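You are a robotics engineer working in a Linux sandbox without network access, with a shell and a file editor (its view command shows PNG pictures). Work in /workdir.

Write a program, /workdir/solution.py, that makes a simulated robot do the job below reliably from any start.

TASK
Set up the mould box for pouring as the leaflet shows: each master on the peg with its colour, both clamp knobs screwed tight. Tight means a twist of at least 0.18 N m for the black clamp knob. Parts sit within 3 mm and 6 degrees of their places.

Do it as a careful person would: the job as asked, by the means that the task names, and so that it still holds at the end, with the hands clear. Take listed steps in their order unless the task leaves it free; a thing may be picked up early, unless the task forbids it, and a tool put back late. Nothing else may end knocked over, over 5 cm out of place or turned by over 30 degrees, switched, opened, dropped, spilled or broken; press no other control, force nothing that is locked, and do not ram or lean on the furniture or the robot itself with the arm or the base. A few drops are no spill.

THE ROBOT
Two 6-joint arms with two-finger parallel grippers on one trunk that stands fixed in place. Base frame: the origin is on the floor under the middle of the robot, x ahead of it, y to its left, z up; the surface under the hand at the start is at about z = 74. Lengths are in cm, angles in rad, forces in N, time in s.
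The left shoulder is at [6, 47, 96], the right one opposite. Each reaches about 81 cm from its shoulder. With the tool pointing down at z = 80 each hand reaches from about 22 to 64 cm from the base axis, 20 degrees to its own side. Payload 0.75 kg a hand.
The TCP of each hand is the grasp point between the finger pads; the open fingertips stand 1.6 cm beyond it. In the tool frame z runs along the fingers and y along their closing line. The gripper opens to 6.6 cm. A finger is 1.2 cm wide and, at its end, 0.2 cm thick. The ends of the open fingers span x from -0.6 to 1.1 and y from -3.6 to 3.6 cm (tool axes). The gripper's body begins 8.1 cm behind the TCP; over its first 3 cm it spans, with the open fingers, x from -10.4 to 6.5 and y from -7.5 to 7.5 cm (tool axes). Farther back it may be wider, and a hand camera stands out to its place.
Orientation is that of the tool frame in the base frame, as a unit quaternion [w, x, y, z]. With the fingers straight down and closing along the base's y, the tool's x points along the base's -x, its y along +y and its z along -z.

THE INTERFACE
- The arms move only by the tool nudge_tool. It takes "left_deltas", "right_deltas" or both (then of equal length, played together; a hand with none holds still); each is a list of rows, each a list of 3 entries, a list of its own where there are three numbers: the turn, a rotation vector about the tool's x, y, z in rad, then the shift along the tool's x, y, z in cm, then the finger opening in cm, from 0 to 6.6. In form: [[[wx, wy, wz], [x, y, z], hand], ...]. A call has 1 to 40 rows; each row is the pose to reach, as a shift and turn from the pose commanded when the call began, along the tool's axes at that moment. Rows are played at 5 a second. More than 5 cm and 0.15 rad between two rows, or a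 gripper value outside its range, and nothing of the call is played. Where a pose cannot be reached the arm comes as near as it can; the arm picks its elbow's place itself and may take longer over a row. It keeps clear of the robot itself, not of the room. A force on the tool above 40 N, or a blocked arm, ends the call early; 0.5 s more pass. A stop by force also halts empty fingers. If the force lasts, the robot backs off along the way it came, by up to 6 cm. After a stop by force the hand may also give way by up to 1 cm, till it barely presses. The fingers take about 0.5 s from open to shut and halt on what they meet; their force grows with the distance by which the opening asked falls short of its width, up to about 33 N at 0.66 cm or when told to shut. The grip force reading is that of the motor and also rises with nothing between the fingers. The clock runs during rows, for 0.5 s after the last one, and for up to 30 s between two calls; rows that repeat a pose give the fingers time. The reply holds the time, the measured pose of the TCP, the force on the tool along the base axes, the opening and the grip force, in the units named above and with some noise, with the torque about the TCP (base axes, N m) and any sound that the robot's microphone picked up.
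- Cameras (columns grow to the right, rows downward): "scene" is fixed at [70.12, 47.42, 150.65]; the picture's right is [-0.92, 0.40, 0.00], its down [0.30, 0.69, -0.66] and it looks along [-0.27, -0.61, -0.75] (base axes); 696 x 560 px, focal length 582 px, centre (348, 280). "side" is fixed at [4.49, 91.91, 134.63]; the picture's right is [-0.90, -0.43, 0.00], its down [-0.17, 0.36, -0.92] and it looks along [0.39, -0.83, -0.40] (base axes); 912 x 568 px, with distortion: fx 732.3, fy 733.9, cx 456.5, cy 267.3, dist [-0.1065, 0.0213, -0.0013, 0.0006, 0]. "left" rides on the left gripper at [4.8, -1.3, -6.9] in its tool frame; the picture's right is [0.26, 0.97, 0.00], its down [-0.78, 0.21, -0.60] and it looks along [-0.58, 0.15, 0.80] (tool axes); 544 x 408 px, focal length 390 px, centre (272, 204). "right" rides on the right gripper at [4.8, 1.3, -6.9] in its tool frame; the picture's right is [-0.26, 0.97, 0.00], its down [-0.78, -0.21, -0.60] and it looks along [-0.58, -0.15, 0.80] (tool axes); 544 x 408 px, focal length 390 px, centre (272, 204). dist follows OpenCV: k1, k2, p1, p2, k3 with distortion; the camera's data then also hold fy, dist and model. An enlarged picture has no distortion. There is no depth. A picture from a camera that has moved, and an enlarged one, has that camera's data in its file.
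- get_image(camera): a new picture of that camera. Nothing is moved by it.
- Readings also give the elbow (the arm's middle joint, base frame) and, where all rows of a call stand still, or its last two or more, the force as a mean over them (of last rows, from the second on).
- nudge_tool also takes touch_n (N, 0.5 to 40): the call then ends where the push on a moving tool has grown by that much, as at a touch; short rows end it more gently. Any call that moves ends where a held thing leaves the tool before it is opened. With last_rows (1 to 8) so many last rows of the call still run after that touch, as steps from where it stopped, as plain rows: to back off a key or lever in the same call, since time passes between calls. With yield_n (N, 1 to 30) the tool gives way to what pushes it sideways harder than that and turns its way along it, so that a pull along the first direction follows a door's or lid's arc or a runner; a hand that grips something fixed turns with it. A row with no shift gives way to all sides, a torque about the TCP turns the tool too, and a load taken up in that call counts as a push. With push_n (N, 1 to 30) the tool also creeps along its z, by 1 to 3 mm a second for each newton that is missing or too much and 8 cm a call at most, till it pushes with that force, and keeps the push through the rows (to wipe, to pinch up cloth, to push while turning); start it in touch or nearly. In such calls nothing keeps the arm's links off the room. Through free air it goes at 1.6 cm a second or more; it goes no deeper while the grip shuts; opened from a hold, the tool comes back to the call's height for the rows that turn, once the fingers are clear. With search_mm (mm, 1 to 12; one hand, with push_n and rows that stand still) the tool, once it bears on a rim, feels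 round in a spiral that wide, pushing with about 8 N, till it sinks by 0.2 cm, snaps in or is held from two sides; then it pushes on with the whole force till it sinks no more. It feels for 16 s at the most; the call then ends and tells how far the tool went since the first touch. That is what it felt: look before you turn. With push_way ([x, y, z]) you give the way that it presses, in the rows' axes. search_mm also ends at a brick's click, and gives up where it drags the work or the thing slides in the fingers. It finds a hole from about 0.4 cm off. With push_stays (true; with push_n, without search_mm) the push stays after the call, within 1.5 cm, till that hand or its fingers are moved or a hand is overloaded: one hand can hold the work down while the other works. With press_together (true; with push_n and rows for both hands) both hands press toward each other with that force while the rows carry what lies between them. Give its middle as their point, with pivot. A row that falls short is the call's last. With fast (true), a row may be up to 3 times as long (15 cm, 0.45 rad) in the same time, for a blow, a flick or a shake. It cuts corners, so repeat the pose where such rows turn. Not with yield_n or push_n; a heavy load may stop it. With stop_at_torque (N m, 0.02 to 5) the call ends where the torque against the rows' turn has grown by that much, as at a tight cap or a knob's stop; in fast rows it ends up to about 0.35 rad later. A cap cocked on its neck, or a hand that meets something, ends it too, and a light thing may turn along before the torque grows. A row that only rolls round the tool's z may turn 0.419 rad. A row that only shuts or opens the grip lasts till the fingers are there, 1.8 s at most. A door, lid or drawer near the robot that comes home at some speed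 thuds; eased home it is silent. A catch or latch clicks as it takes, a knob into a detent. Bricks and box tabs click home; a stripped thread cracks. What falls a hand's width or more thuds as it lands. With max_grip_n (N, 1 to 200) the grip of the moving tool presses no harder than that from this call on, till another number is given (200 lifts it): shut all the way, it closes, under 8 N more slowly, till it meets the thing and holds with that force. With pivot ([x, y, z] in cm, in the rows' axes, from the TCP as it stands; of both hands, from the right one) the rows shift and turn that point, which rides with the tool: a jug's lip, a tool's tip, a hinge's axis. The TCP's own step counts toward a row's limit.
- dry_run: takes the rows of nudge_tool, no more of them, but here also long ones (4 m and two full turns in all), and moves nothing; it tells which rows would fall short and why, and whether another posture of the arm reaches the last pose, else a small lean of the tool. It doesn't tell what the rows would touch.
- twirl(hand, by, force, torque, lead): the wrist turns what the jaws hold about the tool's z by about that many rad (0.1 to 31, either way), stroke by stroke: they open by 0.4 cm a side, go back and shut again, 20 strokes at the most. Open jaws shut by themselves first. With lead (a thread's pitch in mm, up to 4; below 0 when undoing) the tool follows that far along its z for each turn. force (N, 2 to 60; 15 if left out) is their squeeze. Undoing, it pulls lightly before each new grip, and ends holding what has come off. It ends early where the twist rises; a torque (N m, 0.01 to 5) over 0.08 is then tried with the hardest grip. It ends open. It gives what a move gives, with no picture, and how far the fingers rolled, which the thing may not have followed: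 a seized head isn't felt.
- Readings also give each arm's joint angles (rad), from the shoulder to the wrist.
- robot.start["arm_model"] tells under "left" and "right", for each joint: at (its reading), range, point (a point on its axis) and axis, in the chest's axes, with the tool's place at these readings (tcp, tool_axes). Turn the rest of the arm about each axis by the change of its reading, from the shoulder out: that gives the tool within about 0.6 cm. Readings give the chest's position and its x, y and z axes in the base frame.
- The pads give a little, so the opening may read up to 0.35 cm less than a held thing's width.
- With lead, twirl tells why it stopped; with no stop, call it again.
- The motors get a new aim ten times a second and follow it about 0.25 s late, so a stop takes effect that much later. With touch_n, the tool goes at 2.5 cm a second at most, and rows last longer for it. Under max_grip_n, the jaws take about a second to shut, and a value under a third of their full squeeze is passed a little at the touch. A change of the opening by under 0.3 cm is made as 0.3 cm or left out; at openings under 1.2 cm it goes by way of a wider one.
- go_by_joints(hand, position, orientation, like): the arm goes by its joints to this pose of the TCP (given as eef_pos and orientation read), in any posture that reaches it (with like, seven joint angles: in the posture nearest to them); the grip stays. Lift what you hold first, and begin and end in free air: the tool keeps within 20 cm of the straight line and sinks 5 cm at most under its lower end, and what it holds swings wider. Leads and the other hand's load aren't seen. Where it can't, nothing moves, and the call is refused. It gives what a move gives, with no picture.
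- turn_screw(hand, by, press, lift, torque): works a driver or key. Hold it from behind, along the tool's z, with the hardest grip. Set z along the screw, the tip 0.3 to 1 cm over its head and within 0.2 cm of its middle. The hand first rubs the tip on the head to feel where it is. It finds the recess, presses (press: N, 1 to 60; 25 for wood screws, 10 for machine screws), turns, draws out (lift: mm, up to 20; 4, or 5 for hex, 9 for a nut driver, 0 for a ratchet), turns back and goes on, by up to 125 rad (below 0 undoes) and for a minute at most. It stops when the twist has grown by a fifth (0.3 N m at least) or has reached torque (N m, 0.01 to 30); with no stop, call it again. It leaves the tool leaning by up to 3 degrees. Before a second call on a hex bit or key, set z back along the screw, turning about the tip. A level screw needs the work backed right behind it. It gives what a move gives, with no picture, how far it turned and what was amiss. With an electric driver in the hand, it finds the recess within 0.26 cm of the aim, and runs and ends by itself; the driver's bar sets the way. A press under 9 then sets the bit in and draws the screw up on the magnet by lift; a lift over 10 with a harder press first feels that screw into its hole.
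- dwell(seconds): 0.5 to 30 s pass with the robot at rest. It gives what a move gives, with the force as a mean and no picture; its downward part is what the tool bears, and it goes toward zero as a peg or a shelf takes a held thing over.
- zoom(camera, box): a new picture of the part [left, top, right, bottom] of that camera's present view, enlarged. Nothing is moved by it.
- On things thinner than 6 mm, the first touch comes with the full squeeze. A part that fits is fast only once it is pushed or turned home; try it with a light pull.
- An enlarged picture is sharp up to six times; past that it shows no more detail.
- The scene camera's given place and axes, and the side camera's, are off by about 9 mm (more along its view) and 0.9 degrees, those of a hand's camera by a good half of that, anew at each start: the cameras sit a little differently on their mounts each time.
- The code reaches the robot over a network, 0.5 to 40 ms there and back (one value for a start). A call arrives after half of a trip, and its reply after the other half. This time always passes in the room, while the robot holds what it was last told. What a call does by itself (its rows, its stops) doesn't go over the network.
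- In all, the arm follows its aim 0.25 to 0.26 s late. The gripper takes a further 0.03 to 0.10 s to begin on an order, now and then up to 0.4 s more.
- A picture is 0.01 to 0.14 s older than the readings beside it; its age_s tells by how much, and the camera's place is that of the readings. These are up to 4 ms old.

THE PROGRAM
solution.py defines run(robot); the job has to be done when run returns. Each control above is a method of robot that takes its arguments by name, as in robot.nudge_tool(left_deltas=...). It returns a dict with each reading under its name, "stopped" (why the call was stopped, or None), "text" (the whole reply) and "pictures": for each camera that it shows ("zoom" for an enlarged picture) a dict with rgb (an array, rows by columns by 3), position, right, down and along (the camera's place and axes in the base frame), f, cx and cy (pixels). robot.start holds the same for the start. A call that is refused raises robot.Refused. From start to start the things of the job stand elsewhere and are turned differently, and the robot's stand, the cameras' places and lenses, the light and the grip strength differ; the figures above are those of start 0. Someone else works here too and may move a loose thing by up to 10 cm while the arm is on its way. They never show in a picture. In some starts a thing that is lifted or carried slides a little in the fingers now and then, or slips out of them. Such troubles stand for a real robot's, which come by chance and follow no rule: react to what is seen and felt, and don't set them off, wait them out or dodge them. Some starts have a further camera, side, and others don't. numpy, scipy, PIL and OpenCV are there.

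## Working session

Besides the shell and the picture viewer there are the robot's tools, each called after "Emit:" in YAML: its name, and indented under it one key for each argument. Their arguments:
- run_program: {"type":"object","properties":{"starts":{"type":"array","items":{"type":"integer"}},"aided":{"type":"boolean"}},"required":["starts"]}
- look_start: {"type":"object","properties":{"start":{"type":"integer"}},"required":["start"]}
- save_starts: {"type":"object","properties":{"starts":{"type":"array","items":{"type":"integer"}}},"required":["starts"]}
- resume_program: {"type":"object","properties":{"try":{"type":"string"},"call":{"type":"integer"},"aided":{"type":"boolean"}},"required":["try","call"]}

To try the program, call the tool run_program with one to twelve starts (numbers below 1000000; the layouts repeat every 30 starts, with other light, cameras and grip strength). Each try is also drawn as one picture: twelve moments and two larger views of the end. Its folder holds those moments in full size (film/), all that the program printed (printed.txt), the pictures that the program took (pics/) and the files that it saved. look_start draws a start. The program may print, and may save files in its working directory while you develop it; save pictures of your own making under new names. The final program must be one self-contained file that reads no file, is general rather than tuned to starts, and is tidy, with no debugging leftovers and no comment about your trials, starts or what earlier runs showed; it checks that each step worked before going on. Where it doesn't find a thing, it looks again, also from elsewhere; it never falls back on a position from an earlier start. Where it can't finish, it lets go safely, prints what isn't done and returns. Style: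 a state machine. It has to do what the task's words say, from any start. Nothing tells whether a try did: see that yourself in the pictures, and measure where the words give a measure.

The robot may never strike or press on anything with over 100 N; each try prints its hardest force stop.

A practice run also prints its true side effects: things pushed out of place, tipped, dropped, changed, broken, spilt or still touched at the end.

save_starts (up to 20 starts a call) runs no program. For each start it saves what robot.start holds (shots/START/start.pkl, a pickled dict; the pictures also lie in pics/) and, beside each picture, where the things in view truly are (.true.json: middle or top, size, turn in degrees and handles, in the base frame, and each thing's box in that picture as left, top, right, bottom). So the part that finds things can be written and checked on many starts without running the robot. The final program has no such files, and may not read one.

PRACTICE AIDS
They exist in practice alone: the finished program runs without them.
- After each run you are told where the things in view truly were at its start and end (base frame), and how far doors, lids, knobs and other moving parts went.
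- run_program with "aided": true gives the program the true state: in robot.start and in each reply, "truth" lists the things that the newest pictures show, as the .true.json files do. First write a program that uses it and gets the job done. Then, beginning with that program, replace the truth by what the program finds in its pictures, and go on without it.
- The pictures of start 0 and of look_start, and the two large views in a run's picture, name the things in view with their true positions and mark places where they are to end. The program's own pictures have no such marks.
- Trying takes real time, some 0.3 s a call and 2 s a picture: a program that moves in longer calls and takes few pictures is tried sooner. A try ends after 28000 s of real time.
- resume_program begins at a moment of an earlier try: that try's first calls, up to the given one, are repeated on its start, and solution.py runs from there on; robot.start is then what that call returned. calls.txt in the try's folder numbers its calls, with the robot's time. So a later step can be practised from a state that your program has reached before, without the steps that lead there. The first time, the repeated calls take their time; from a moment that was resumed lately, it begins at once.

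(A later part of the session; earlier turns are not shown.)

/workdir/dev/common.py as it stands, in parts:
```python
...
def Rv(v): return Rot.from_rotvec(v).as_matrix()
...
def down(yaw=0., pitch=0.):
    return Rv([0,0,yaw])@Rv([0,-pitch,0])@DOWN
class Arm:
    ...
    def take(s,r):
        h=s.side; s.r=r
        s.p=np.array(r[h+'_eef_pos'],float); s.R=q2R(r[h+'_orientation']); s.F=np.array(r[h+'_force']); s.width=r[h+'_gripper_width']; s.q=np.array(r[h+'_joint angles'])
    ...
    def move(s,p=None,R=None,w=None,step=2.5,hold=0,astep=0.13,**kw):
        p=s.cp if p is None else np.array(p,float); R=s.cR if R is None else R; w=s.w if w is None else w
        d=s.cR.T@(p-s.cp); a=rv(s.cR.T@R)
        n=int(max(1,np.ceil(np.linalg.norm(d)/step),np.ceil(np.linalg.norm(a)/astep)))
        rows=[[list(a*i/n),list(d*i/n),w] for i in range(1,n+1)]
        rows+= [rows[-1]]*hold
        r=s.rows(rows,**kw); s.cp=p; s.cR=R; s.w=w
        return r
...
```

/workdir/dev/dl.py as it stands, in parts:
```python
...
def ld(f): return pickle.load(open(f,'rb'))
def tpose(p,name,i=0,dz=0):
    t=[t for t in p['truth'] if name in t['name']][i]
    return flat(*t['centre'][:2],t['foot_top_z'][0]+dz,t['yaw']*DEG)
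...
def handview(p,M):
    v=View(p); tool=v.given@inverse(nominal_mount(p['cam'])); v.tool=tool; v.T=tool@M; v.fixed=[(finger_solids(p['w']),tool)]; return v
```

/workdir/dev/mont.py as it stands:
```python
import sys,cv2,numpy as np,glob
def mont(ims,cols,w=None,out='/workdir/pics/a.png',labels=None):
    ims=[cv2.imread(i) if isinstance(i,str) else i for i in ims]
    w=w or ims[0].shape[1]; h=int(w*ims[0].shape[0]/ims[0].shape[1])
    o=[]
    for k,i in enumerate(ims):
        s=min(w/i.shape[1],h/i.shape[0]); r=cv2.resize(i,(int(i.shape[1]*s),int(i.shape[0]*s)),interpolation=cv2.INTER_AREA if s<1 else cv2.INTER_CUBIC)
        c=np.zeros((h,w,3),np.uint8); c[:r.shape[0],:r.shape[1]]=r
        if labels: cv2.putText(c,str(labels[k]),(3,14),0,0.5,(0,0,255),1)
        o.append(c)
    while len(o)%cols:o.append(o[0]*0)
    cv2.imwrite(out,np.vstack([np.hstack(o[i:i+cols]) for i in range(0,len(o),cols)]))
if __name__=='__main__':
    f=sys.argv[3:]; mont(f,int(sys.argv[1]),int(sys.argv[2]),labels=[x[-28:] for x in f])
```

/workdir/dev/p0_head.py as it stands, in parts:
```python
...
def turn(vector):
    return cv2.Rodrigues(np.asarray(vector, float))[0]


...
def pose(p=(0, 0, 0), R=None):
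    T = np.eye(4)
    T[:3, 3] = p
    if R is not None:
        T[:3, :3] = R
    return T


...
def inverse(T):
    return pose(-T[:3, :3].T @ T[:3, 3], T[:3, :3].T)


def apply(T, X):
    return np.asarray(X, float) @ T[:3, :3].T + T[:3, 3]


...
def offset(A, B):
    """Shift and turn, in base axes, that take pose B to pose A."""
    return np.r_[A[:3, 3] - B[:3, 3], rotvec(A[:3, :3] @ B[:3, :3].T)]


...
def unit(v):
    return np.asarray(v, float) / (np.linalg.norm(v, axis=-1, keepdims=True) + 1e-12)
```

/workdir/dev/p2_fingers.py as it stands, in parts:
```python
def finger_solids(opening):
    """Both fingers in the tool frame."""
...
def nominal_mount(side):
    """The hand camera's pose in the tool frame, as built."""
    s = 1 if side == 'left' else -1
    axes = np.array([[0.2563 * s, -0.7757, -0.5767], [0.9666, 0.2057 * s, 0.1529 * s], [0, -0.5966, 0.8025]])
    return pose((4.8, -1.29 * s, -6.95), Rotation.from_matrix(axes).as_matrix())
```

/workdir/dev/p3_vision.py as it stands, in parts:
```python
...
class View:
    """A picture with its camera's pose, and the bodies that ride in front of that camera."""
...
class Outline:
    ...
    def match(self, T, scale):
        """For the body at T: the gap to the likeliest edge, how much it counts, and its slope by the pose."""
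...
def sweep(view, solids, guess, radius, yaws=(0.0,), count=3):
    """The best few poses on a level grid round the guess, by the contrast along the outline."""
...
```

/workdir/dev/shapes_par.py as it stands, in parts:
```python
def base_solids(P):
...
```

```bash
cd /workdir/dev; cat > p4_chain.py <<'E'
# ---------------------------------------------------------------- arms

class Chain:
    """Kinematics of one arm's six joints."""

    MOVING = [0, 1, 3, 4, 5, 6]

    def __init__(self, model, chest):
        self.rest = np.array(model['at'])[self.MOVING]
        self.low, self.high = np.array(model['range'])[self.MOVING].T
        self.points = apply(chest, np.array(model['point'])[self.MOVING])
        self.axes = unit(np.array(model['axis'])[self.MOVING]) @ chest[:3, :3].T
        self.tool = chest @ pose(model['tcp'], Rotation.from_matrix(np.array(model['tool_axes']).T).as_matrix())
        self.shoulder = self.points[1]

    def forward(self, q):
        """The tool's pose, its Jacobian, and a point on each joint's axis."""
        T, points, axes = np.eye(4), [], []
        for point, axis, angle in zip(self.points, self.axes, q - self.rest):
            points.append(apply(T, point))
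            axes.append(T[:3, :3] @ axis)
            R = turn(axis * angle)
            T = T @ pose(point - R @ point, R)
        T = T @ self.tool
        points, axes = np.array(points), np.array(axes)
        return T, np.c_[np.cross(axes, T[:3, 3] - points), axes].T, points
E
cat > f5.py <<'E'
from dl import *
exec(open('p4_chain.py').read())
def calib(run,c):
    side={'r':'right','l':'left'}[c]; N=nominal_mount(side)
    p=ld(f'{run}/f{c}6.6.pkl'); v=View(p,N); S=finger_solids(p['w'])
    F=max([Fit([v],S,np.eye(4),[.5,.5,.6,.006,.006,.006],reaches=(30,14,6,3),start=pose((dx,0,dz))) for dx in (-.5,0,.5) for dz in (-.7,0,.7)],key=lambda F:F.support)
    return inverse(F.T)@N
if __name__=='__main__':
  P,old=ld('basefits.pkl'); S=base_solids(P); out={}; MM={}
  for s in (2,6,10):
    run=f'/workdir/runs/007_start{s}'; M=calib(run,'r'); MM[s,'r']=M; MM[s,'l']=calib(run,'l'); out[s]=[]
    for k in range(45):
        p=ld(f'{run}/r{k:02d}.pkl'); v=handview(p,M); T0=tpose(p,'base',dz=1.2)
        F=max([Fit([v],S,T,[2,2,2,.1,.1,.1],reaches=(20,10,5,3,3)) for T in sweep(v,S,T0,5,(-.1,0,.1),2)],key=lambda f:f.support)
        out[s].append(dict(T=F.T,T0=T0,q=p['q'][Chain.MOVING],tool=v.tool,sup=F.support,cov=np.linalg.inv(F.information)))
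    print(s,min(o['sup'] for o in out[s]))
  pickle.dump((out,MM),open('bf2.pkl','wb'))
E
python3 f5.py
cat > f6.py <<'E'
from dl import *
exec(open('p4_chain.py').read())
out,MM=ld('bf2.pkl')
for s in out:
    st=ld(f'/workdir/shots/{s}/start.pkl'); C=Chain(st['arm_model']['right'],pose(st['chest position']))
    D=out[s]; rows=[]
    for k,o in enumerate(D):
        T,J,pts=C.forward(o['q']); o['J']=J; o['pts']=pts
        true=o['T0']@inverse(o['T'])@o['tool']; o['e']=offset(true,o['tool']); o['fk']=offset(T,o['tool'])
        o['dq']=np.linalg.solve(J,o['e'])
        if k<14: print(k,o['q'],'e',o['e']*[1,1,1,57.3,57.3,57.3],'dq',o['dq']*57.3)
    print('fk err',np.abs([o['fk'] for o in D]).max(0)*[1,1,1,57.3,57.3,57.3])
    print('mean dq',np.mean([o['dq'] for o in D],0)*57.3,'sd',np.std([o['dq'] for o in D],0)*57.3)
    print('mean e',np.mean([o['e'] for o in D],0)*[1,1,1,57.3,57.3,57.3],'sd',np.std([o['e'] for o in D],0)*[1,1,1,57.3,57.3,57.3])
E
python3 f6.py
```

```text
2 0.974509304104002
6 0.8931243320270752
10 0.9625818521983162
0 [ 0.54  0.7   0.94 -0.    1.5  -1.68] e [ 0.09 -0.02 -0.13 -0.78 -0.31  1.37] dq [ 0.24  0.33 -0.35 -0.83  0.15 -1.08]
1 [ 0.55  0.71  0.94  0.03  1.6  -1.04] e [ 0.03 -0.01 -0.11 -0.49 -0.27  1.45] dq [ 0.23  0.15 -0.08 -0.68 -0.01 -1.18]
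2 [ 0.76  0.53  1.33 -0.    1.31  0.33] e [-0.11  0.2  -0.1  -0.28 -0.68  1.61] dq [ 0.55 -0.03  0.25 -0.72 -0.52 -0.86]
3 [ 0.48  0.57  1.16  0.1   1.35 -1.81] e [ 0.07 -0.05 -0.17 -0.83 -0.47  1.49] dq [ 0.24  0.23 -0.13 -0.88 -0.02 -1.12]
4 [ 0.63  0.41  1.39 -0.    1.35 -0.53] e [-0.05 -0.01 -0.12 -0.33 -0.47  1.54] dq [ 0.27 -0.17  0.5  -0.57 -0.52 -1.14]
5 [ 0.85  0.72  0.76 -0.04  1.62  1.54] e [ 0.    0.42 -0.06 -0.48 -0.96  1.32] dq [ 0.65  0.67 -1.07 -1.01  0.09 -0.76]
6 [ 0.67  0.49  1.43 -0.01  1.24 -0.11] e [-0.12  0.12 -0.11 -0.39 -0.56  1.67] dq [ 0.48 -0.09  0.39 -0.71 -0.5  -0.93]
7 [ 0.68  0.04  1.86 -0.06  1.07 -0.51] e [-0.1   0.05 -0.09 -0.64 -0.5   1.64] dq [ 0.46 -0.07  0.29 -0.69 -0.27 -0.95]
8 [ 0.61  0.39  1.38 -0.    1.37 -0.44] e [-0.12 -0.02 -0.1  -0.45 -0.54  1.51] dq [ 0.36 -0.32  0.69 -0.69 -0.56 -1.02]
9 [ 0.81  0.38  1.63 -0.01  0.98  0.91] e [-0.2   0.34 -0.14 -0.52 -0.99  1.81] dq [ 0.85  0.13  0.13 -1.1  -0.58 -0.5 ]
10 [ 0.78  0.46  1.25 -0.    1.43  0.44] e [-0.09  0.22 -0.07 -0.36 -0.76  1.44] dq [ 0.58 -0.02  0.16 -0.79 -0.44 -0.75]
11 [ 0.51  0.38  1.38  0.02  1.33 -1.46] e [-0.01 -0.1  -0.11 -0.73 -0.37  1.48] dq [ 0.23 -0.03  0.24 -0.78 -0.16 -1.11]
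12 [ 0.73  0.6   1.23 -0.    1.31  0.83] e [-0.12  0.26 -0.15 -0.49 -0.9   1.56] dq [ 0.68  0.01  0.28 -1.   -0.63 -0.62]
13 [0.77 0.6  1.05 0.02 1.6  0.44] e [-0.08  0.23 -0.07 -0.26 -0.62  1.34] dq [ 0.53  0.06  0.01 -0.71 -0.32 -0.76]
fk err [0.06 0.18 0.09 0.12 0.15 0.17]
mean dq [ 0.49  0.08  0.05 -0.82 -0.32 -0.88] sd [0.2  0.24 0.45 0.19 0.3  0.23]
mean e [-0.06  0.15 -0.11 -0.49 -0.66  1.49] sd [0.08 0.16 0.05 0.17 0.29 0.14]
0 [ 0.56  0.74  0.87  0.    1.54 -1.67] e [ 0.17 -0.3  -0.06 -0.48  0.74  3.  ] dq [-0.35  0.88 -1.5  -0.03  1.5  -3.35]
1 [ 0.57  0.77  0.83  0.04  1.65 -1.02] e [ 0.14 -0.37 -0.06  0.07  0.63  3.06] dq [-0.43  0.44 -0.65  0.03  0.85 -3.47]
2 [0.77 0.57 1.25 0.   1.34 0.33] e [-0.09 -0.22 -0.05 -0.25  0.39  3.05] dq [-0.12 -0.1   0.28  0.02  0.28 -3.17]
3 [ 0.5   0.62  1.09  0.1   1.37 -1.79] e [ 0.21 -0.32 -0.1  -0.37  0.42  3.14] dq [-0.45  0.83 -1.29  0.08  1.37 -3.48]
4 [ 0.64  0.46  1.31  0.    1.38 -0.52] e [ 0.01 -0.34 -0.01 -0.28  0.56  3.04] dq [-0.36  0.06 -0.07  0.07  0.64 -3.42]
5 [ 0.86  0.81  0.59 -0.03  1.7   1.54] e [-0.11 -0.05  0.02 -0.66  0.07  2.96] dq [ 0.15  0.24 -0.48 -0.28  0.69 -2.88]
6 [ 0.68  0.53  1.36  0.    1.26 -0.1 ] e [-0.04 -0.31 -0.07 -0.15  0.51  3.06] dq [-0.31 -0.06  0.25  0.15  0.3  -3.42]
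7 [ 0.69  0.08  1.81 -0.06  1.08 -0.5 ] e [ 0.04 -0.36 -0.04 -0.85  0.42  3.  ] dq [-0.56  0.08 -0.11  0.29  0.7  -3.75]
8 [ 0.63  0.41  1.34  0.    1.39 -0.42] e [-0.01 -0.36 -0.02 -0.28  0.56  3.05] dq [-0.39  0.    0.03  0.11  0.59 -3.46]
9 [ 0.82  0.42  1.55 -0.01  1.01  0.92] e [-0.11 -0.15 -0.1  -0.65 -0.08  3.03] dq [-0.02 -0.02  0.2  -0.03  0.22 -3.08]
10 [0.78 0.52 1.16 0.   1.46 0.45] e [-0.11 -0.24 -0.04 -0.27  0.25  3.01] dq [-0.1  -0.25  0.5  -0.01  0.13 -3.11]
11 [ 0.53  0.42  1.32  0.02  1.35 -1.43] e [ 0.17 -0.35 -0.03 -0.56  0.6   2.95] dq [-0.45  0.57 -0.88 -0.02  1.19 -3.37]
12 [0.74 0.65 1.14 0.   1.35 0.84] e [-0.11 -0.16 -0.09 -0.36  0.17  3.06] dq [ 0.01 -0.1   0.35 -0.16  0.12 -3.01]
13 [0.79 0.65 0.94 0.03 1.66 0.45] e [-0.12 -0.25 -0.    0.01  0.44  2.97] dq [-0.1  -0.35  0.66 -0.01  0.08 -3.08]
fk err [0.08 0.08 0.1  0.14 0.17 0.29]
mean dq [-0.18  0.13 -0.17 -0.01  0.6  -3.21] sd [0.22 0.31 0.53 0.17 0.36 0.25]
mean e [-0.02 -0.23 -0.03 -0.36  0.38  3.  ] sd [0.1  0.11 0.05 0.3  0.38 0.12]
0 [ 0.5   0.72  0.9   0.    1.53 -1.72] e [ 0.15 -0.14 -0.21 -0.46 -0.22  1.75] dq [-0.02  0.25 -0.06 -0.52 -0.16 -1.75]
1 [ 0.51  0.73  0.9   0.03  1.61 -1.09] e [ 0.05 -0.15 -0.23 -0.06 -0.26  1.76] dq [-0.03 -0.18  0.75 -0.37 -0.71 -1.8 ]
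2 [0.71 0.53 1.33 0.01 1.31 0.27] e [-0.07  0.08 -0.28 -0.23 -0.57  1.88] dq [ 0.36 -0.04  0.62 -0.59 -0.86 -1.36]
3 [ 0.44  0.59  1.13  0.11  1.36 -1.85] e [ 0.15 -0.15 -0.23 -0.54 -0.39  1.8 ] dq [-0.01  0.29 -0.1  -0.54 -0.14 -1.77]
4 [ 0.58  0.42  1.37  0.01  1.36 -0.59] e [-0.05 -0.02 -0.21 -0.34 -0.44  1.79] dq [ 0.25 -0.13  0.63 -0.55 -0.66 -1.43]
5 [ 0.81  0.71  0.78 -0.03  1.62  1.49] e [ 0.01  0.33 -0.23 -0.58 -0.73  1.75] dq [ 0.55  0.58 -0.59 -0.88 -0.11 -1.27]
6 [ 0.62  0.5   1.42  0.    1.24 -0.17] e [-0.08 -0.01 -0.25 -0.21 -0.44  1.87] dq [ 0.24 -0.11  0.7  -0.48 -0.82 -1.47]
7 [ 0.62  0.04  1.86 -0.05  1.07 -0.57] e [-0.09  0.04 -0.2  -0.72 -0.48  1.71] dq [ 0.45  0.01  0.41 -0.73 -0.44 -1.02]
8 [ 0.57  0.38  1.38 -0.    1.38 -0.48] e [-0.15 -0.06 -0.18 -0.35 -0.51  1.78] dq [ 0.28 -0.43  1.03 -0.57 -0.85 -1.4 ]
9 [0.76 0.37 1.64 0.01 0.98 0.85] e [-0.12  0.19 -0.27 -0.62 -0.9   1.89] dq [ 0.63  0.17  0.32 -1.03 -0.71 -0.84]
10 [0.73 0.46 1.26 0.   1.42 0.39] e [-0.15  0.14 -0.25 -0.3  -0.68  1.73] dq [ 0.52 -0.2   0.81 -0.68 -0.91 -1.11]
11 [ 0.46  0.39  1.36  0.03  1.33 -1.5 ] e [ 0.02 -0.13 -0.2  -0.47 -0.38  1.77] dq [ 0.06 -0.06  0.47 -0.52 -0.5  -1.63]
12 [ 0.69  0.61  1.23 -0.    1.31  0.79] e [-0.09  0.13 -0.28 -0.38 -0.74  1.86] dq [ 0.48 -0.05  0.63 -0.79 -0.92 -1.17]
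13 [0.73 0.61 1.04 0.02 1.61 0.39] e [-0.09  0.14 -0.29 -0.13 -0.56  1.7 ] dq [ 0.44 -0.14  0.77 -0.62 -0.93 -1.24]
fk err [0.17 0.09 0.09 0.19 0.17 0.14]
mean dq [ 0.33  0.01  0.42 -0.64 -0.62 -1.37] sd [0.21 0.26 0.45 0.18 0.31 0.25]
mean e [-0.04  0.06 -0.23 -0.37 -0.55  1.77] sd [0.08 0.15 0.04 0.2  0.28 0.07]
```

```bash
cd /workdir/dev; cat > f7.py <<'E'
from dl import *
exec(open('p4_chain.py').read())
out,MM=ld('bf2.pkl')
def ad(T):
    A=np.zeros((6,6)); A[:3,:3]=A[3:,3:]=T[:3,:3]; return A
for s in out:
    st=ld(f'/workdir/shots/{s}/start.pkl'); C=Chain(st['arm_model']['right'],pose(st['chest position']))
    D=out[s]; W=np.array([1,1,1,20,20,20.])
    for model in ('off','off+mount','off+mount+sag','off+mount+sag+back'):
      A=[];b=[];prev=None
      for k,o in enumerate(D):
        T,J,pts=C.forward(o['q']); 
        true=o['T0']@inverse(o['T'])@o['tool']; e=offset(true,o['tool'])
        cols=[J]
        r=o['tool'][:3,3]-o['T0'][:3,3]
        cols.append(np.array([[1,0,0,0,0,0],[0,1,0,0,0,0],[*np.cross(UP,r),0,0,1]]).T*[.03,.03,.005]/.03)
        if 'mount' in model: cols.append(ad(T)*np.array([.03,.03,.03,.005,.005,.005])/.03)
        if 'sag' in model:
            ax=J[3:].T; com=[(pts[1]+pts[2])/2,(pts[2]+pts[4])/2,(pts[4]+T[:3,3])/2]; m=[.8,.8,.8]
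            tau=np.array([sum(mm*ax[j]@np.cross(c-pts[j],-UP) for c,mm,first in zip(com,m,(1,2,4)) if j<=first) for j in range(6)])/50
            cols.append((J*tau)[:,[1,2,4]])
        if 'back' in model:
            sg=np.sign(o['q']-prev) if prev is not None else np.zeros(6); cols.append(J*sg*.3)
        prev=o['q']
        A.append(np.hstack(cols)*W[:,None]); b.append(e*W)
      A=np.vstack(A); b=np.concatenate(b); n=A.shape[1]
      x=np.linalg.solve(A.T@A/.03**2+np.eye(n)/.03**2*1.0,A.T@b/.03**2)
      r=(b-A@x).reshape(-1,6)/W
      print(s,model,'res',r.std(0)*[1,1,1,57.3,57.3,57.3],'off',x[:6]*57.3); 
    print('   ',x[9:15]*np.array([.03,.03,.03,.005*57,.005*57,.005*57])/.03,x[15:18]*57.3,x[18:]*.3*57.3)
    print('fk',np.array([offset(C.forward(o['q'])[0],o['tool']) for o in D]).std(0)*[1,1,1,57.3,57.3,57.3])
E
python3 f7.py
```

```text
2 off res [0.08 0.13 0.04 0.12 0.18 0.06] off [ 0.44  0.08  0.07 -0.83 -0.35 -1.5 ]
2 off+mount res [0.02 0.03 0.03 0.06 0.05 0.05] off [ 0.43  0.17 -0.06 -0.92 -0.19 -1.43]
2 off+mount+sag res [0.02 0.03 0.03 0.07 0.05 0.05] off [ 0.43  0.25  0.52 -0.92 -0.15 -1.43]
2 off+mount+sag+back res [0.02 0.02 0.02 0.06 0.05 0.04] off [ 0.43  0.17  0.36 -0.92 -0.15 -1.42]
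    [ 0.18  0.05 -0.   -0.18 -0.17 -0.04] [ 0.02 -0.67  1.13] [ 0.01 -0.    0.01 -0.01  0.01 -0.02]
fk [0.03 0.04 0.04 0.05 0.05 0.05]
6 off res [0.08 0.13 0.04 0.12 0.19 0.06] off [-0.11  0.14 -0.17 -0.03  0.56 -2.67]
6 off+mount res [0.02 0.02 0.03 0.06 0.06 0.04] off [-0.13  0.29 -0.33 -0.12  0.71 -2.75]
6 off+mount+sag res [0.02 0.02 0.03 0.06 0.06 0.04] off [-0.13  0.41  0.06 -0.12  0.76 -2.75]
6 off+mount+sag+back res [0.02 0.02 0.03 0.06 0.05 0.03] off [-0.13  0.32 -0.16 -0.12  0.77 -2.75]
    [ 0.2   0.02 -0.03 -0.19 -0.16 -0.07] [-0.   -0.38  1.74] [ 0.   -0.    0.02 -0.02  0.01 -0.02]
fk [0.03 0.03 0.04 0.05 0.06 0.05]
10 off res [0.09 0.12 0.04 0.11 0.15 0.06] off [ 0.27  0.19  0.12 -0.62 -0.52 -1.93]
10 off+mount res [0.04 0.02 0.03 0.06 0.05 0.07] off [ 0.25  0.25 -0.   -0.66 -0.33 -2.01]
10 off+mount+sag res [0.04 0.02 0.03 0.06 0.05 0.07] off [ 0.25  0.39  0.11 -0.66 -0.32 -2.01]
10 off+mount+sag+back res [0.04 0.02 0.03 0.06 0.05 0.06] off [ 0.25  0.29  0.17 -0.66 -0.34 -2.01]
    [ 0.18  0.03  0.   -0.08 -0.18 -0.06] [-0.02 -0.24  0.12] [ 0.   -0.02 -0.02 -0.01  0.   -0.03]
fk [0.03 0.03 0.03 0.06 0.06 0.06]
```

```bash
cd /workdir/dev; head -3 ../runs/007_start2/printed.txt; cat > f8.py <<'E'
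from dl import *
import re
exec(open('p4_chain.py').read())
import matplotlib; matplotlib.use('Agg'); import matplotlib.pyplot as plt
fig,ax=plt.subplots(2,6,figsize=(18,7))
for s,col in zip((2,6,10),'rgb'):
    st=ld(f'/workdir/shots/{s}/start.pkl')
    for c,side,row in (('r','right',0),('l','left',1)):
        C=Chain(st['arm_model'][side],pose(st['chest position'])); prev=None
        for line in open(f'/workdir/runs/007_start{s}/printed.txt'):
            m=re.match(c+r'(\d+) ',line)
            if not m: continue
            v=[np.array(x.split(),float) for x in re.findall(r'\[([^\]]*)\]',line)]
            p=ld(f'/workdir/runs/007_start{s}/{c}{int(m[1]):02d}.pkl'); q=p['q'][Chain.MOVING]
            T,J,pts=C.forward(q); dq=np.linalg.solve(J,np.r_[v[2],v[3]*DEG])
            if prev is not None:
                vel=np.linalg.solve(J,offset(T,prev))
                for j in range(6): ax[row,j].plot(vel[j],dq[j]*57.3,col+'.')
            prev=T
plt.tight_layout(); plt.savefig('/workdir/pics/a.png',dpi=80)
E
python3 f8.py
```

```text
r0         t=7.2 cmd [ 52.04 -19.27  93.09] p [ 52.15 -19.37  93.27] err [ 0.11 -0.1   0.18] rot [-0.05 -0.1  -0.52] F [-5.6 -3.5 -1.2] w 6.6 0.1 None
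r1         t=9.0 cmd [ 49.61 -19.33  92.38] p [ 50.02 -19.39  92.71] err [ 0.41 -0.06  0.33] rot [ 0.15 -0.6  -0.02] F [0.8 0.7 1.1] w 6.6 0.1 None
r2         t=11.4 cmd [ 41.28 -13.71  91.38] p [ 41.26 -13.62  90.4 ] err [-0.02  0.09 -0.98] rot [-0.89  0.86  0.17] F [ 4.8  5.4 -1.4] w 6.6 0.0 NoneTraceback (most recent call last):
  File "/workdir/dev/f8.py", line 4, in <module>
    import matplotlib; matplotlib.use('Agg'); import matplotlib.pyplot as plt
    ^^^^^^^^^^^^^^^^^
ModuleNotFoundError: No module named 'matplotlib'
```

View /workdir/pics/a.png

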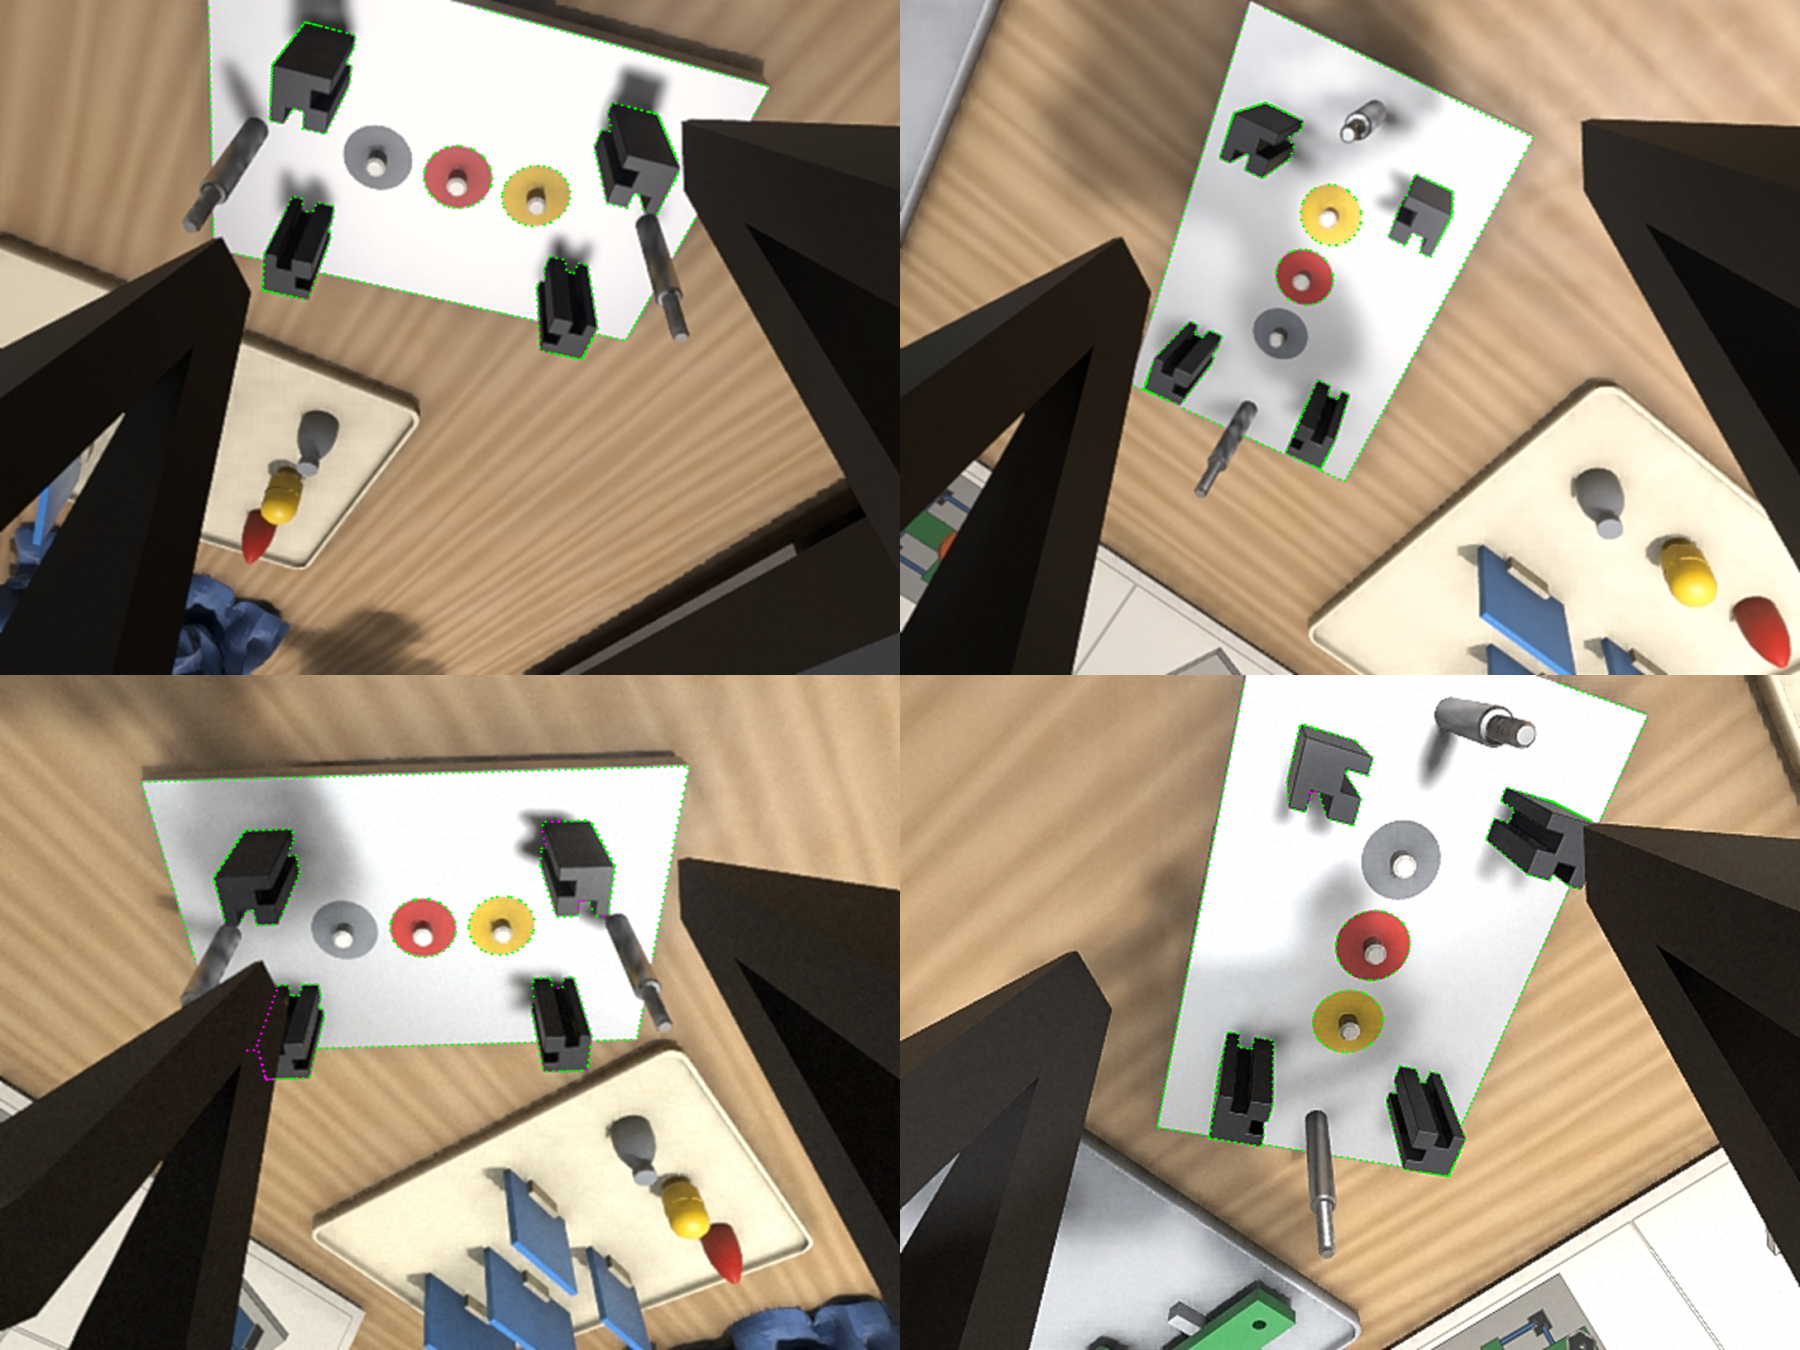

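```bash
cd /workdir/dev; cat > plot.py <<'E'
import cv2,numpy as np
COL=[(0,0,220),(0,150,0),(220,0,0),(0,150,200),(200,0,200),(150,150,0),(0,0,0)]
def plot(series,title='',w=260,h=220,line=False):
    im=np.full((h,w,3),255,np.uint8); X=np.concatenate([s[0] for s in series]); Y=np.concatenate([s[1] for s in series])
    x0,x1,y0,y1=X.min(),X.max()+1e-9,Y.min(),Y.max()+1e-9
    f=lambda x,y:(int(8+(x-x0)/(x1-x0)*(w-16)),int(h-16-(y-y0)/(y1-y0)*(h-44)))
    cv2.line(im,f(x0,0),f(x1,0),(200,200,200)); cv2.line(im,f(0,y0),f(0,y1),(200,200,200))
    for k,s in enumerate(series):
        pts=[f(x,y) for x,y in zip(*s)]
        for p in pts: cv2.circle(im,p,2 if not line else 1,COL[k%7],-1)
        if line: cv2.polylines(im,[np.array(pts)],False,COL[k%7],1,cv2.LINE_AA)
    cv2.putText(im,f'{title} y[{y0:.2f},{y1:.2f}]',(2,12),0,.42,(0,0,0)); cv2.putText(im,f'x[{x0:.2f},{x1:.2f}]',(2,h-3),0,.42,(0,0,0)); cv2.rectangle(im,(0,0),(w-1,h-1),(0,0,0))
    return im
E
cat > f8.py <<'E'
from dl import *
import re
from plot import plot
exec(open('p4_chain.py').read())
ims=[]
for c,side in (('r','right'),('l','left')):
  S=[]
  for s in (2,6,10):
        st=ld(f'/workdir/shots/{s}/start.pkl')
        C=Chain(st['arm_model'][side],pose(st['chest position'])); prev=None; R=[]
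        for line in open(f'/workdir/runs/007_start{s}/printed.txt'):
            m=re.match(c+r'(\d+) ',line)
            if not m: continue
            v=[np.array(x.split(),float) for x in re.findall(r'\[([^\]]*)\]',line)]
            p=ld(f'/workdir/runs/007_start{s}/{c}{int(m[1]):02d}.pkl'); q=p['q'][Chain.MOVING]
            T,J,pts=C.forward(q); dq=np.linalg.solve(J,np.r_[v[2],v[3]*DEG])
            if prev is not None: R.append((np.linalg.solve(J,offset(T,prev)),dq*57.3))
            prev=T
        S.append(np.array(R))
  ims+=[plot([(np.clip(R[:,0,j],-.4,.4),R[:,1,j]) for R in S],f'{c}{j}') for j in range(6)]
mont(ims,6)
E
python3 f8.py
```

```text
(no output)
```

View /workdir/pics/a.png

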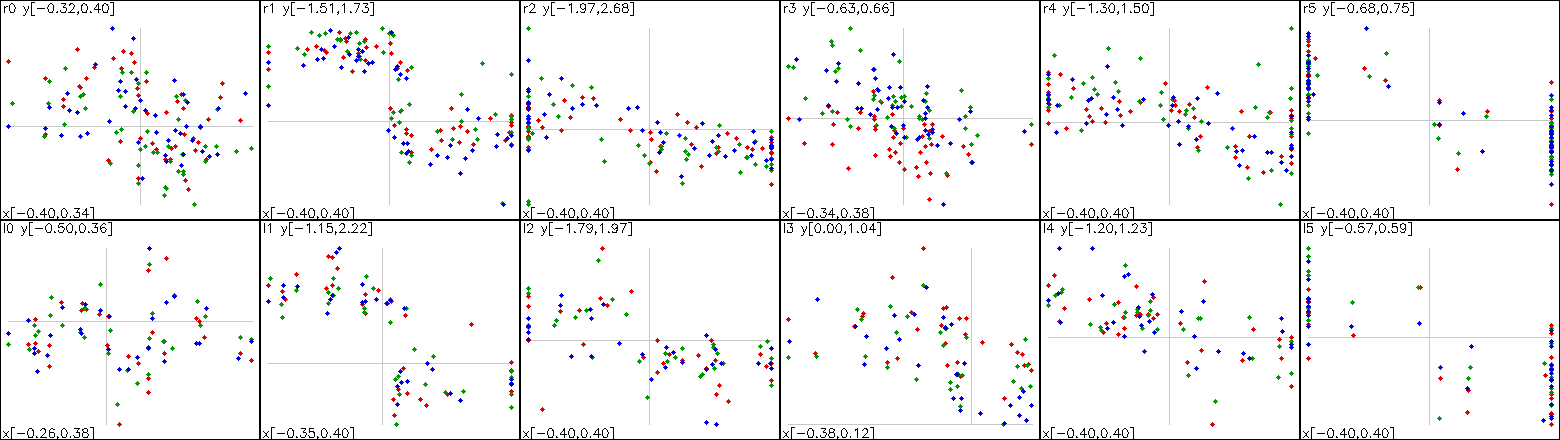

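```bash
cd /workdir/dev; cat > t5.py <<'E'
def run(robot):
    L=Arm(robot,'left'); Rr=Arm(robot,'right'); log=[]
    def rec(tag):
        log.append(dict(tag=tag,cp=L.cp.copy(),cR=L.cR.copy(),p=L.p.copy(),R=L.R.copy(),q=L.q.copy(),F=L.F.copy(),t=L.r['time']))
    rec('start')
    Rr.move([28,-35,103],down())
    L.move([34,6,95],down()); rec('go')
    L.move([34,6,84],down()); rec('go')
    for s in (.5,.5,1,2,4):
        L.take(robot.dwell(seconds=s)); rec('dwell')
    for ax in range(3):
        for sg,n in ((1,10),(-1,20),(1,20),(-1,10)):
            for i in range(n):
                L.move(L.cp+np.eye(3)[ax]*sg*(.1,.1,.15)[ax]); rec('xyz'[ax])
    for sg,n in ((1,8),(-1,16),(1,8)):
        for i in range(n):
            L.move(R=Rv([0,0,sg*.003])@L.cR); rec('yaw')
    for s in (.5,.5,1,2,4):
        L.take(robot.dwell(seconds=s)); rec('dwell')
    pickle.dump(log,open('log.pkl','wb'))
    p=robot.get_image(camera='left')['pictures']['left']; print({k:v for k,v in p.items() if k!='rgb'})
    print(L.r['text'])
E
cat common.py t5.py > ../solution.py
```

```text
(no output)
```

Emit:
run_program:
  starts: [2]
  aided: true

```text
start 2: the program ran to its end; ended at 180 s after 226 calls; force stops 0; side effects: none; picture: runs/009_start2/film.png
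truly, at the start (base frame, cm): mould box base middle [48.6, -13.5, 78.4], turned -166.0 degrees; grey nozzle master middle [48.0, 5.8, 76.1], turned -90.0 degrees; red nose master middle [48.0, 18.2, 76.2], turned -90.0 degrees; yellow tank master middle [48.0, 12.0, 76.2], turned -90.0 degrees; long mould wall middle [66.0, 15.5, 77.0], turned -90.0 degrees; short mould wall middle [55.5, 17.5, 77.0], turned -90.0 degrees; long mould wall middle [61.0, 15.5, 77.0], turned -90.0 degrees; short mould wall middle [55.5, 7.5, 77.0], turned -90.0 degrees; green clamp cross middle [61.0, -42.8, 75.7], turned -89.0 degrees; orange pouring cup middle [48.0, -37.0, 76.3], turned -89.0 degrees; black clamp knob middle [48.0, -43.8, 75.2], turned -89.0 degrees; black clamp knob middle [48.1, -50.0, 75.2], turned -89.0 degrees; grey mould tray middle [54.0, -42.9, 74.8], turned -89.0 degrees; cream mould tray middle [56.0, 12.0, 74.7], turned -90.0 degrees
truly, at the end (base frame, cm): mould box base middle [48.6, -13.5, 78.4], turned -166.0 degrees; grey nozzle master middle [48.0, 5.8, 76.1], turned -90.0 degrees; red nose master middle [48.0, 18.2, 76.2], turned -90.0 degrees; yellow tank master middle [48.0, 12.0, 76.2], turned -90.0 degrees; long mould wall middle [66.0, 15.5, 77.0], turned -90.0 degrees; short mould wall middle [55.5, 17.5, 77.0], turned -90.0 degrees; long mould wall middle [61.0, 15.5, 77.0], turned -90.0 degrees; short mould wall middle [55.5, 7.5, 77.0], turned -90.0 degrees; green clamp cross middle [61.0, -42.8, 75.7], turned -89.0 degrees; orange pouring cup middle [48.0, -37.0, 76.3], turned -89.0 degrees; black clamp knob middle [48.0, -43.8, 75.2], turned -89.0 degrees; black clamp knob middle [48.1, -50.0, 75.2], turned -89.0 degrees;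 cream mould tray middle [56.0, 12.0, 74.7], turned -90.0 degrees; grey mould tray middle [54.0, -42.9, 74.8], turned -89.0 degrees; blue t-shirt middle [53.7, 40.8, 78.6], its own corners (two of the hem, then the upper outer ends) [[54.3, 43.5, 78.6], [44.5, 39.6, 74.1], [52.2, 43.3, 74.1], [60.3, 29.2, 74.1]], the middle of its top edge [52.7, 37.7, 74.7], 12% lying open
{'position': array([29.33,  4.62, 91.04]), 'right': array([-0.25,  0.97,  0.  ]), 'down': array([0.78, 0.2 , 0.6 ]), 'along': array([ 0.58,  0.15, -0.8 ]), 'f': 390.4, 'cx': 272.0, 'cy': 204.0, 'age_s': 0.046}
time: 180.4
left_eef_pos: [34.05, 5.9, 84.12]
left_orientation: [0.0, 0.003, 1.0, 0.001]
left_force: [-0.6, 1.1, -0.6]
left_mean force: [-0.83, 1.28, -0.17]
left_ft_torque: [-0.05, -0.07, -0.03]
left_gripper_width: 6.6
left_gripper_force: 0.0
left_joint angles: [0.972, 0.634, 0.0, 1.368, 0.0, 1.141, 0.967]
left_elbow: [18.71, 28.4, 116.6]
right_eef_pos: [27.83, -34.93, 102.94]
right_orientation: [0.002, 0.002, 1.0, 0.001]
right_force: [0.2, -0.8, 0.2]
right_mean force: [-0.07, 0.12, 0.08]
right_ft_torque: [0.01, -0.01, -0.02]
right_gripper_width: 6.6
right_gripper_force: 0.1
right_joint angles: [0.506, -0.36, 0.0, 2.04, 0.0, 1.457, 0.508]
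right_elbow: [1.58, -49.4, 126.2]
chest position: [0.0, 0.01, 96.0]
chest axes: [[1.0, 0.0, 0.0], [0.0, 1.0, 0.0], [0.0, 0.0, 1.0]]
```

```bash
cd /workdir/dev; cat > f9.py <<'E'
from dl import *
from plot import plot
exec(open('p4_chain.py').read())
log=ld('/workdir/runs/009_start2/log.pkl'); st=ld('/workdir/shots/2/start.pkl'); C=Chain(st['arm_model']['left'],pose(st['chest position']))
def ik(T,q):
    for i in range(6):
        X,J,_=C.forward(q); q=q+np.linalg.solve(J,offset(T,X))
    return q
for l in log:
    l['qm']=l['q'][Chain.MOVING]; l['qc']=ik(pose(l['cp'],l['cR']),l['qm']); l['qp']=ik(pose(l['p'],l['R']),l['qm'])
    if l['tag'] in('start','go','dwell'): print(l['tag'],l['t'],l['p']-l['cp'],(l['qm']-l['qc'])*57.3,(l['qp']-l['qc'])*57.3,l['F'])
ims=[]
for tag in ('x','y','z','yaw'):
    D=[l for l in log if l['tag']==tag]; qc=np.array([l['qc'] for l in D])*57.3; qm=np.array([l['qm'] for l in D])*57.3; qp=np.array([l['qp'] for l in D])*57.3; n=np.arange(len(D))
    if tag!='yaw':
        ims+=[plot([(n,qc[:,j]-qc[-1,j]),(n,qp[:,j]-qc[-1,j])],f'{tag} q{j}',line=True) for j in (0,1,2,4,5)]
    else: ims+=[plot([(n,qc[:,j]-qc[-1,j]),(n,qp[:,j]-qc[-1,j]),(n,qm[:,j]-qc[-1,j])],f'{tag} q{j}',line=True) for j in (0,1,3,4,5)]
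    ims.append(plot([(n,np.array([l['p'][k]-D[-1]['cp'][k] for l in D])) for k in range(3)],'p',line=True))
mont(ims,6)
E
python3 f9.py
```

```text
start 0.0 [0. 0. 0.] [ 0.02  0.05 -0.19  0.    0.19  0.05] [0. 0. 0. 0. 0. 0.] [-0.3 -0.4  0. ]
go 3.5 [ 0.02 -0.02  0.52] [-0.09 -0.63 -0.02  0.08  0.14 -0.04] [-0.03 -0.48 -0.19  0.07  0.17 -0.04] [-0.2  0.3  1.5]
go 5.1 [ 0.07 -0.07  0.68] [-0.09 -0.73  0.02  0.07  0.2  -0.2 ] [-0.05 -0.72 -0.11  0.08  0.33 -0.2 ] [ 1.1 -0.2  1.3]
dwell 6.1 [ 0.04 -0.05  0.58] [-0.09 -0.62  0.02  0.07  0.08 -0.2 ] [-0.03 -0.7   0.06  0.08  0.14 -0.18] [ 0.2 -0.2  1.4]
dwell 7.1 [ 0.03 -0.04  0.56] [-0.09 -0.62  0.02  0.07  0.08 -0.2 ] [-0.03 -0.71  0.11  0.08  0.09 -0.18] [ 0.9 -1.1  1.7]
dwell 8.6 [ 0.05 -0.06  0.52] [-0.09 -0.62  0.14  0.07  0.08 -0.2 ] [-0.04 -0.62  0.04  0.08  0.07 -0.18] [-1.  -0.5  1.6]
dwell 11.1 [ 0.04 -0.04  0.47] [-0.09 -0.62  0.14  0.07  0.08 -0.2 ] [-0.04 -0.62  0.15  0.08 -0.03 -0.19] [0.  0.6 1. ]
dwell 15.6 [0.03 0.02 0.39] [-0.09 -0.56  0.19  0.07  0.03 -0.2 ] [-0.08 -0.55  0.19  0.11  0.02 -0.24] [-1.   0.4  0.2]
dwell 170.9 [ 0.06 -0.09  0.12] [ 0.02  0.07 -0.49 -0.15  0.43 -0.32] [ 0.03  0.16 -0.54 -0.07  0.48 -0.29] [-0.3  1.3 -0.1]
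dwell 171.9 [ 0.06 -0.09  0.12] [ 0.02  0.18 -0.49 -0.04  0.43 -0.32] [ 0.03  0.16 -0.54 -0.07  0.48 -0.29] [-0.5  1.4  0.5]
dwell 173.4 [ 0.06 -0.09  0.12] [ 0.02  0.18 -0.49 -0.04  0.43 -0.32] [ 0.03  0.16 -0.54 -0.07  0.48 -0.29] [-1.1  1.1  0.1]
dwell 175.9 [ 0.05 -0.09  0.11] [ 0.02  0.18 -0.49 -0.04  0.48 -0.32] [ 0.04  0.16 -0.52 -0.07  0.45 -0.28] [-1.   1.1  0. ]
dwell 180.4 [ 0.05 -0.1   0.12] [ 0.02  0.18 -0.61 -0.04  0.48 -0.2 ] [ 0.04  0.16 -0.55 -0.07  0.48 -0.27] [-0.6  1.1 -0.6]
```

View /workdir/pics/a.png

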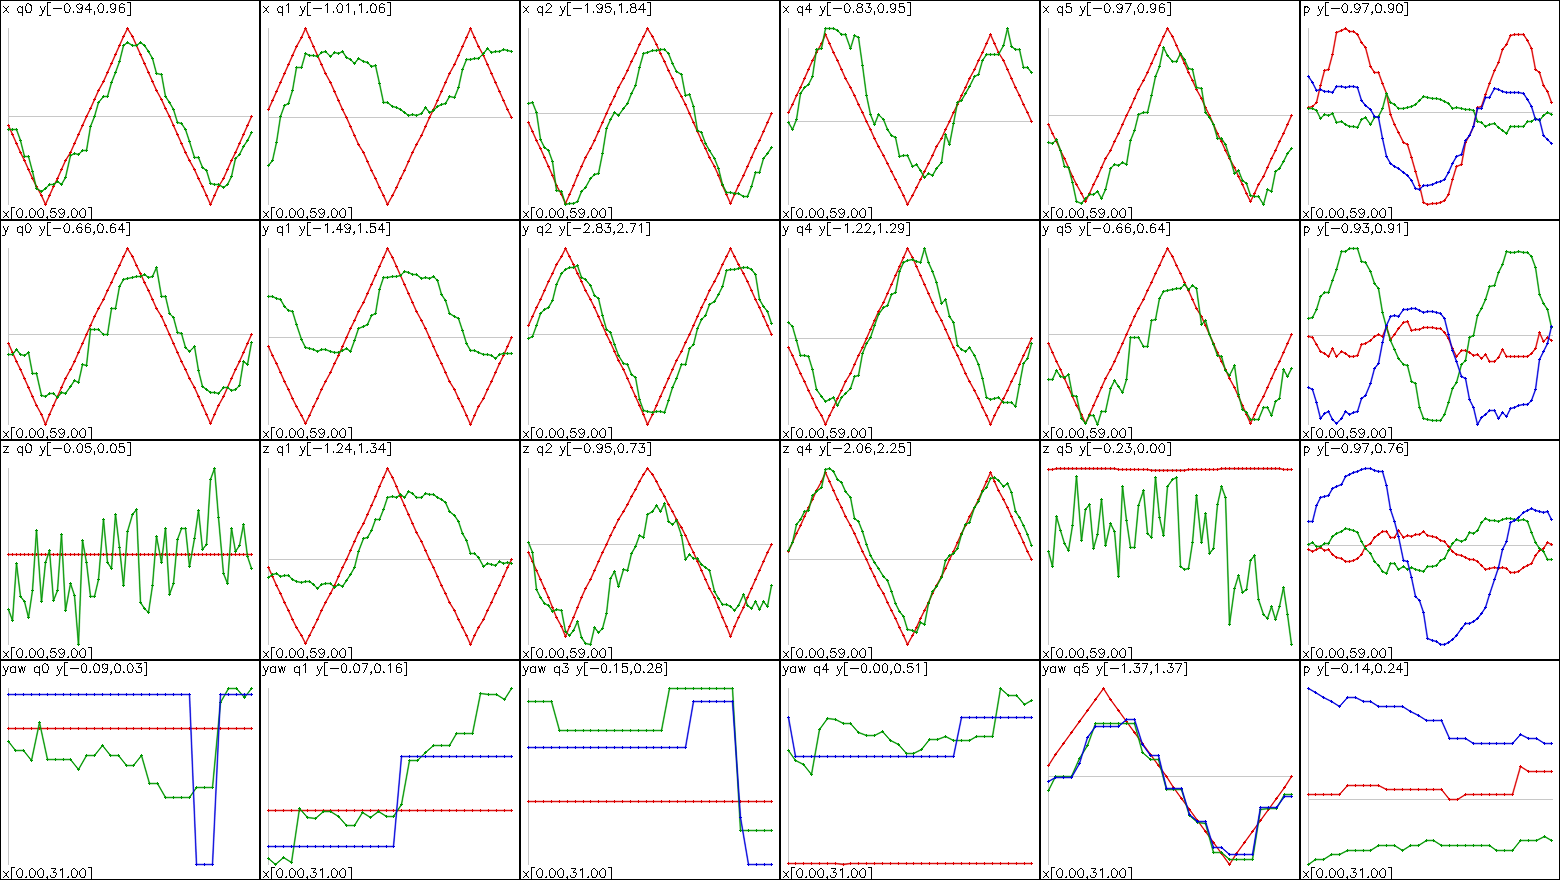

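```bash
cd /workdir; R=runs/007_start2; python3 dev/mont.py 4 450 $R/gre0z.png $R/gre1z.png $R/yel0z.png $R/red1z.png $R/sho0z.png $R/sho1z.png $R/cup0z.png $R/cup1z.png $R/knob0z.png $R/knob1z.png $R/cross0.png $R/cross1z.png
```

```text
(no output)
```

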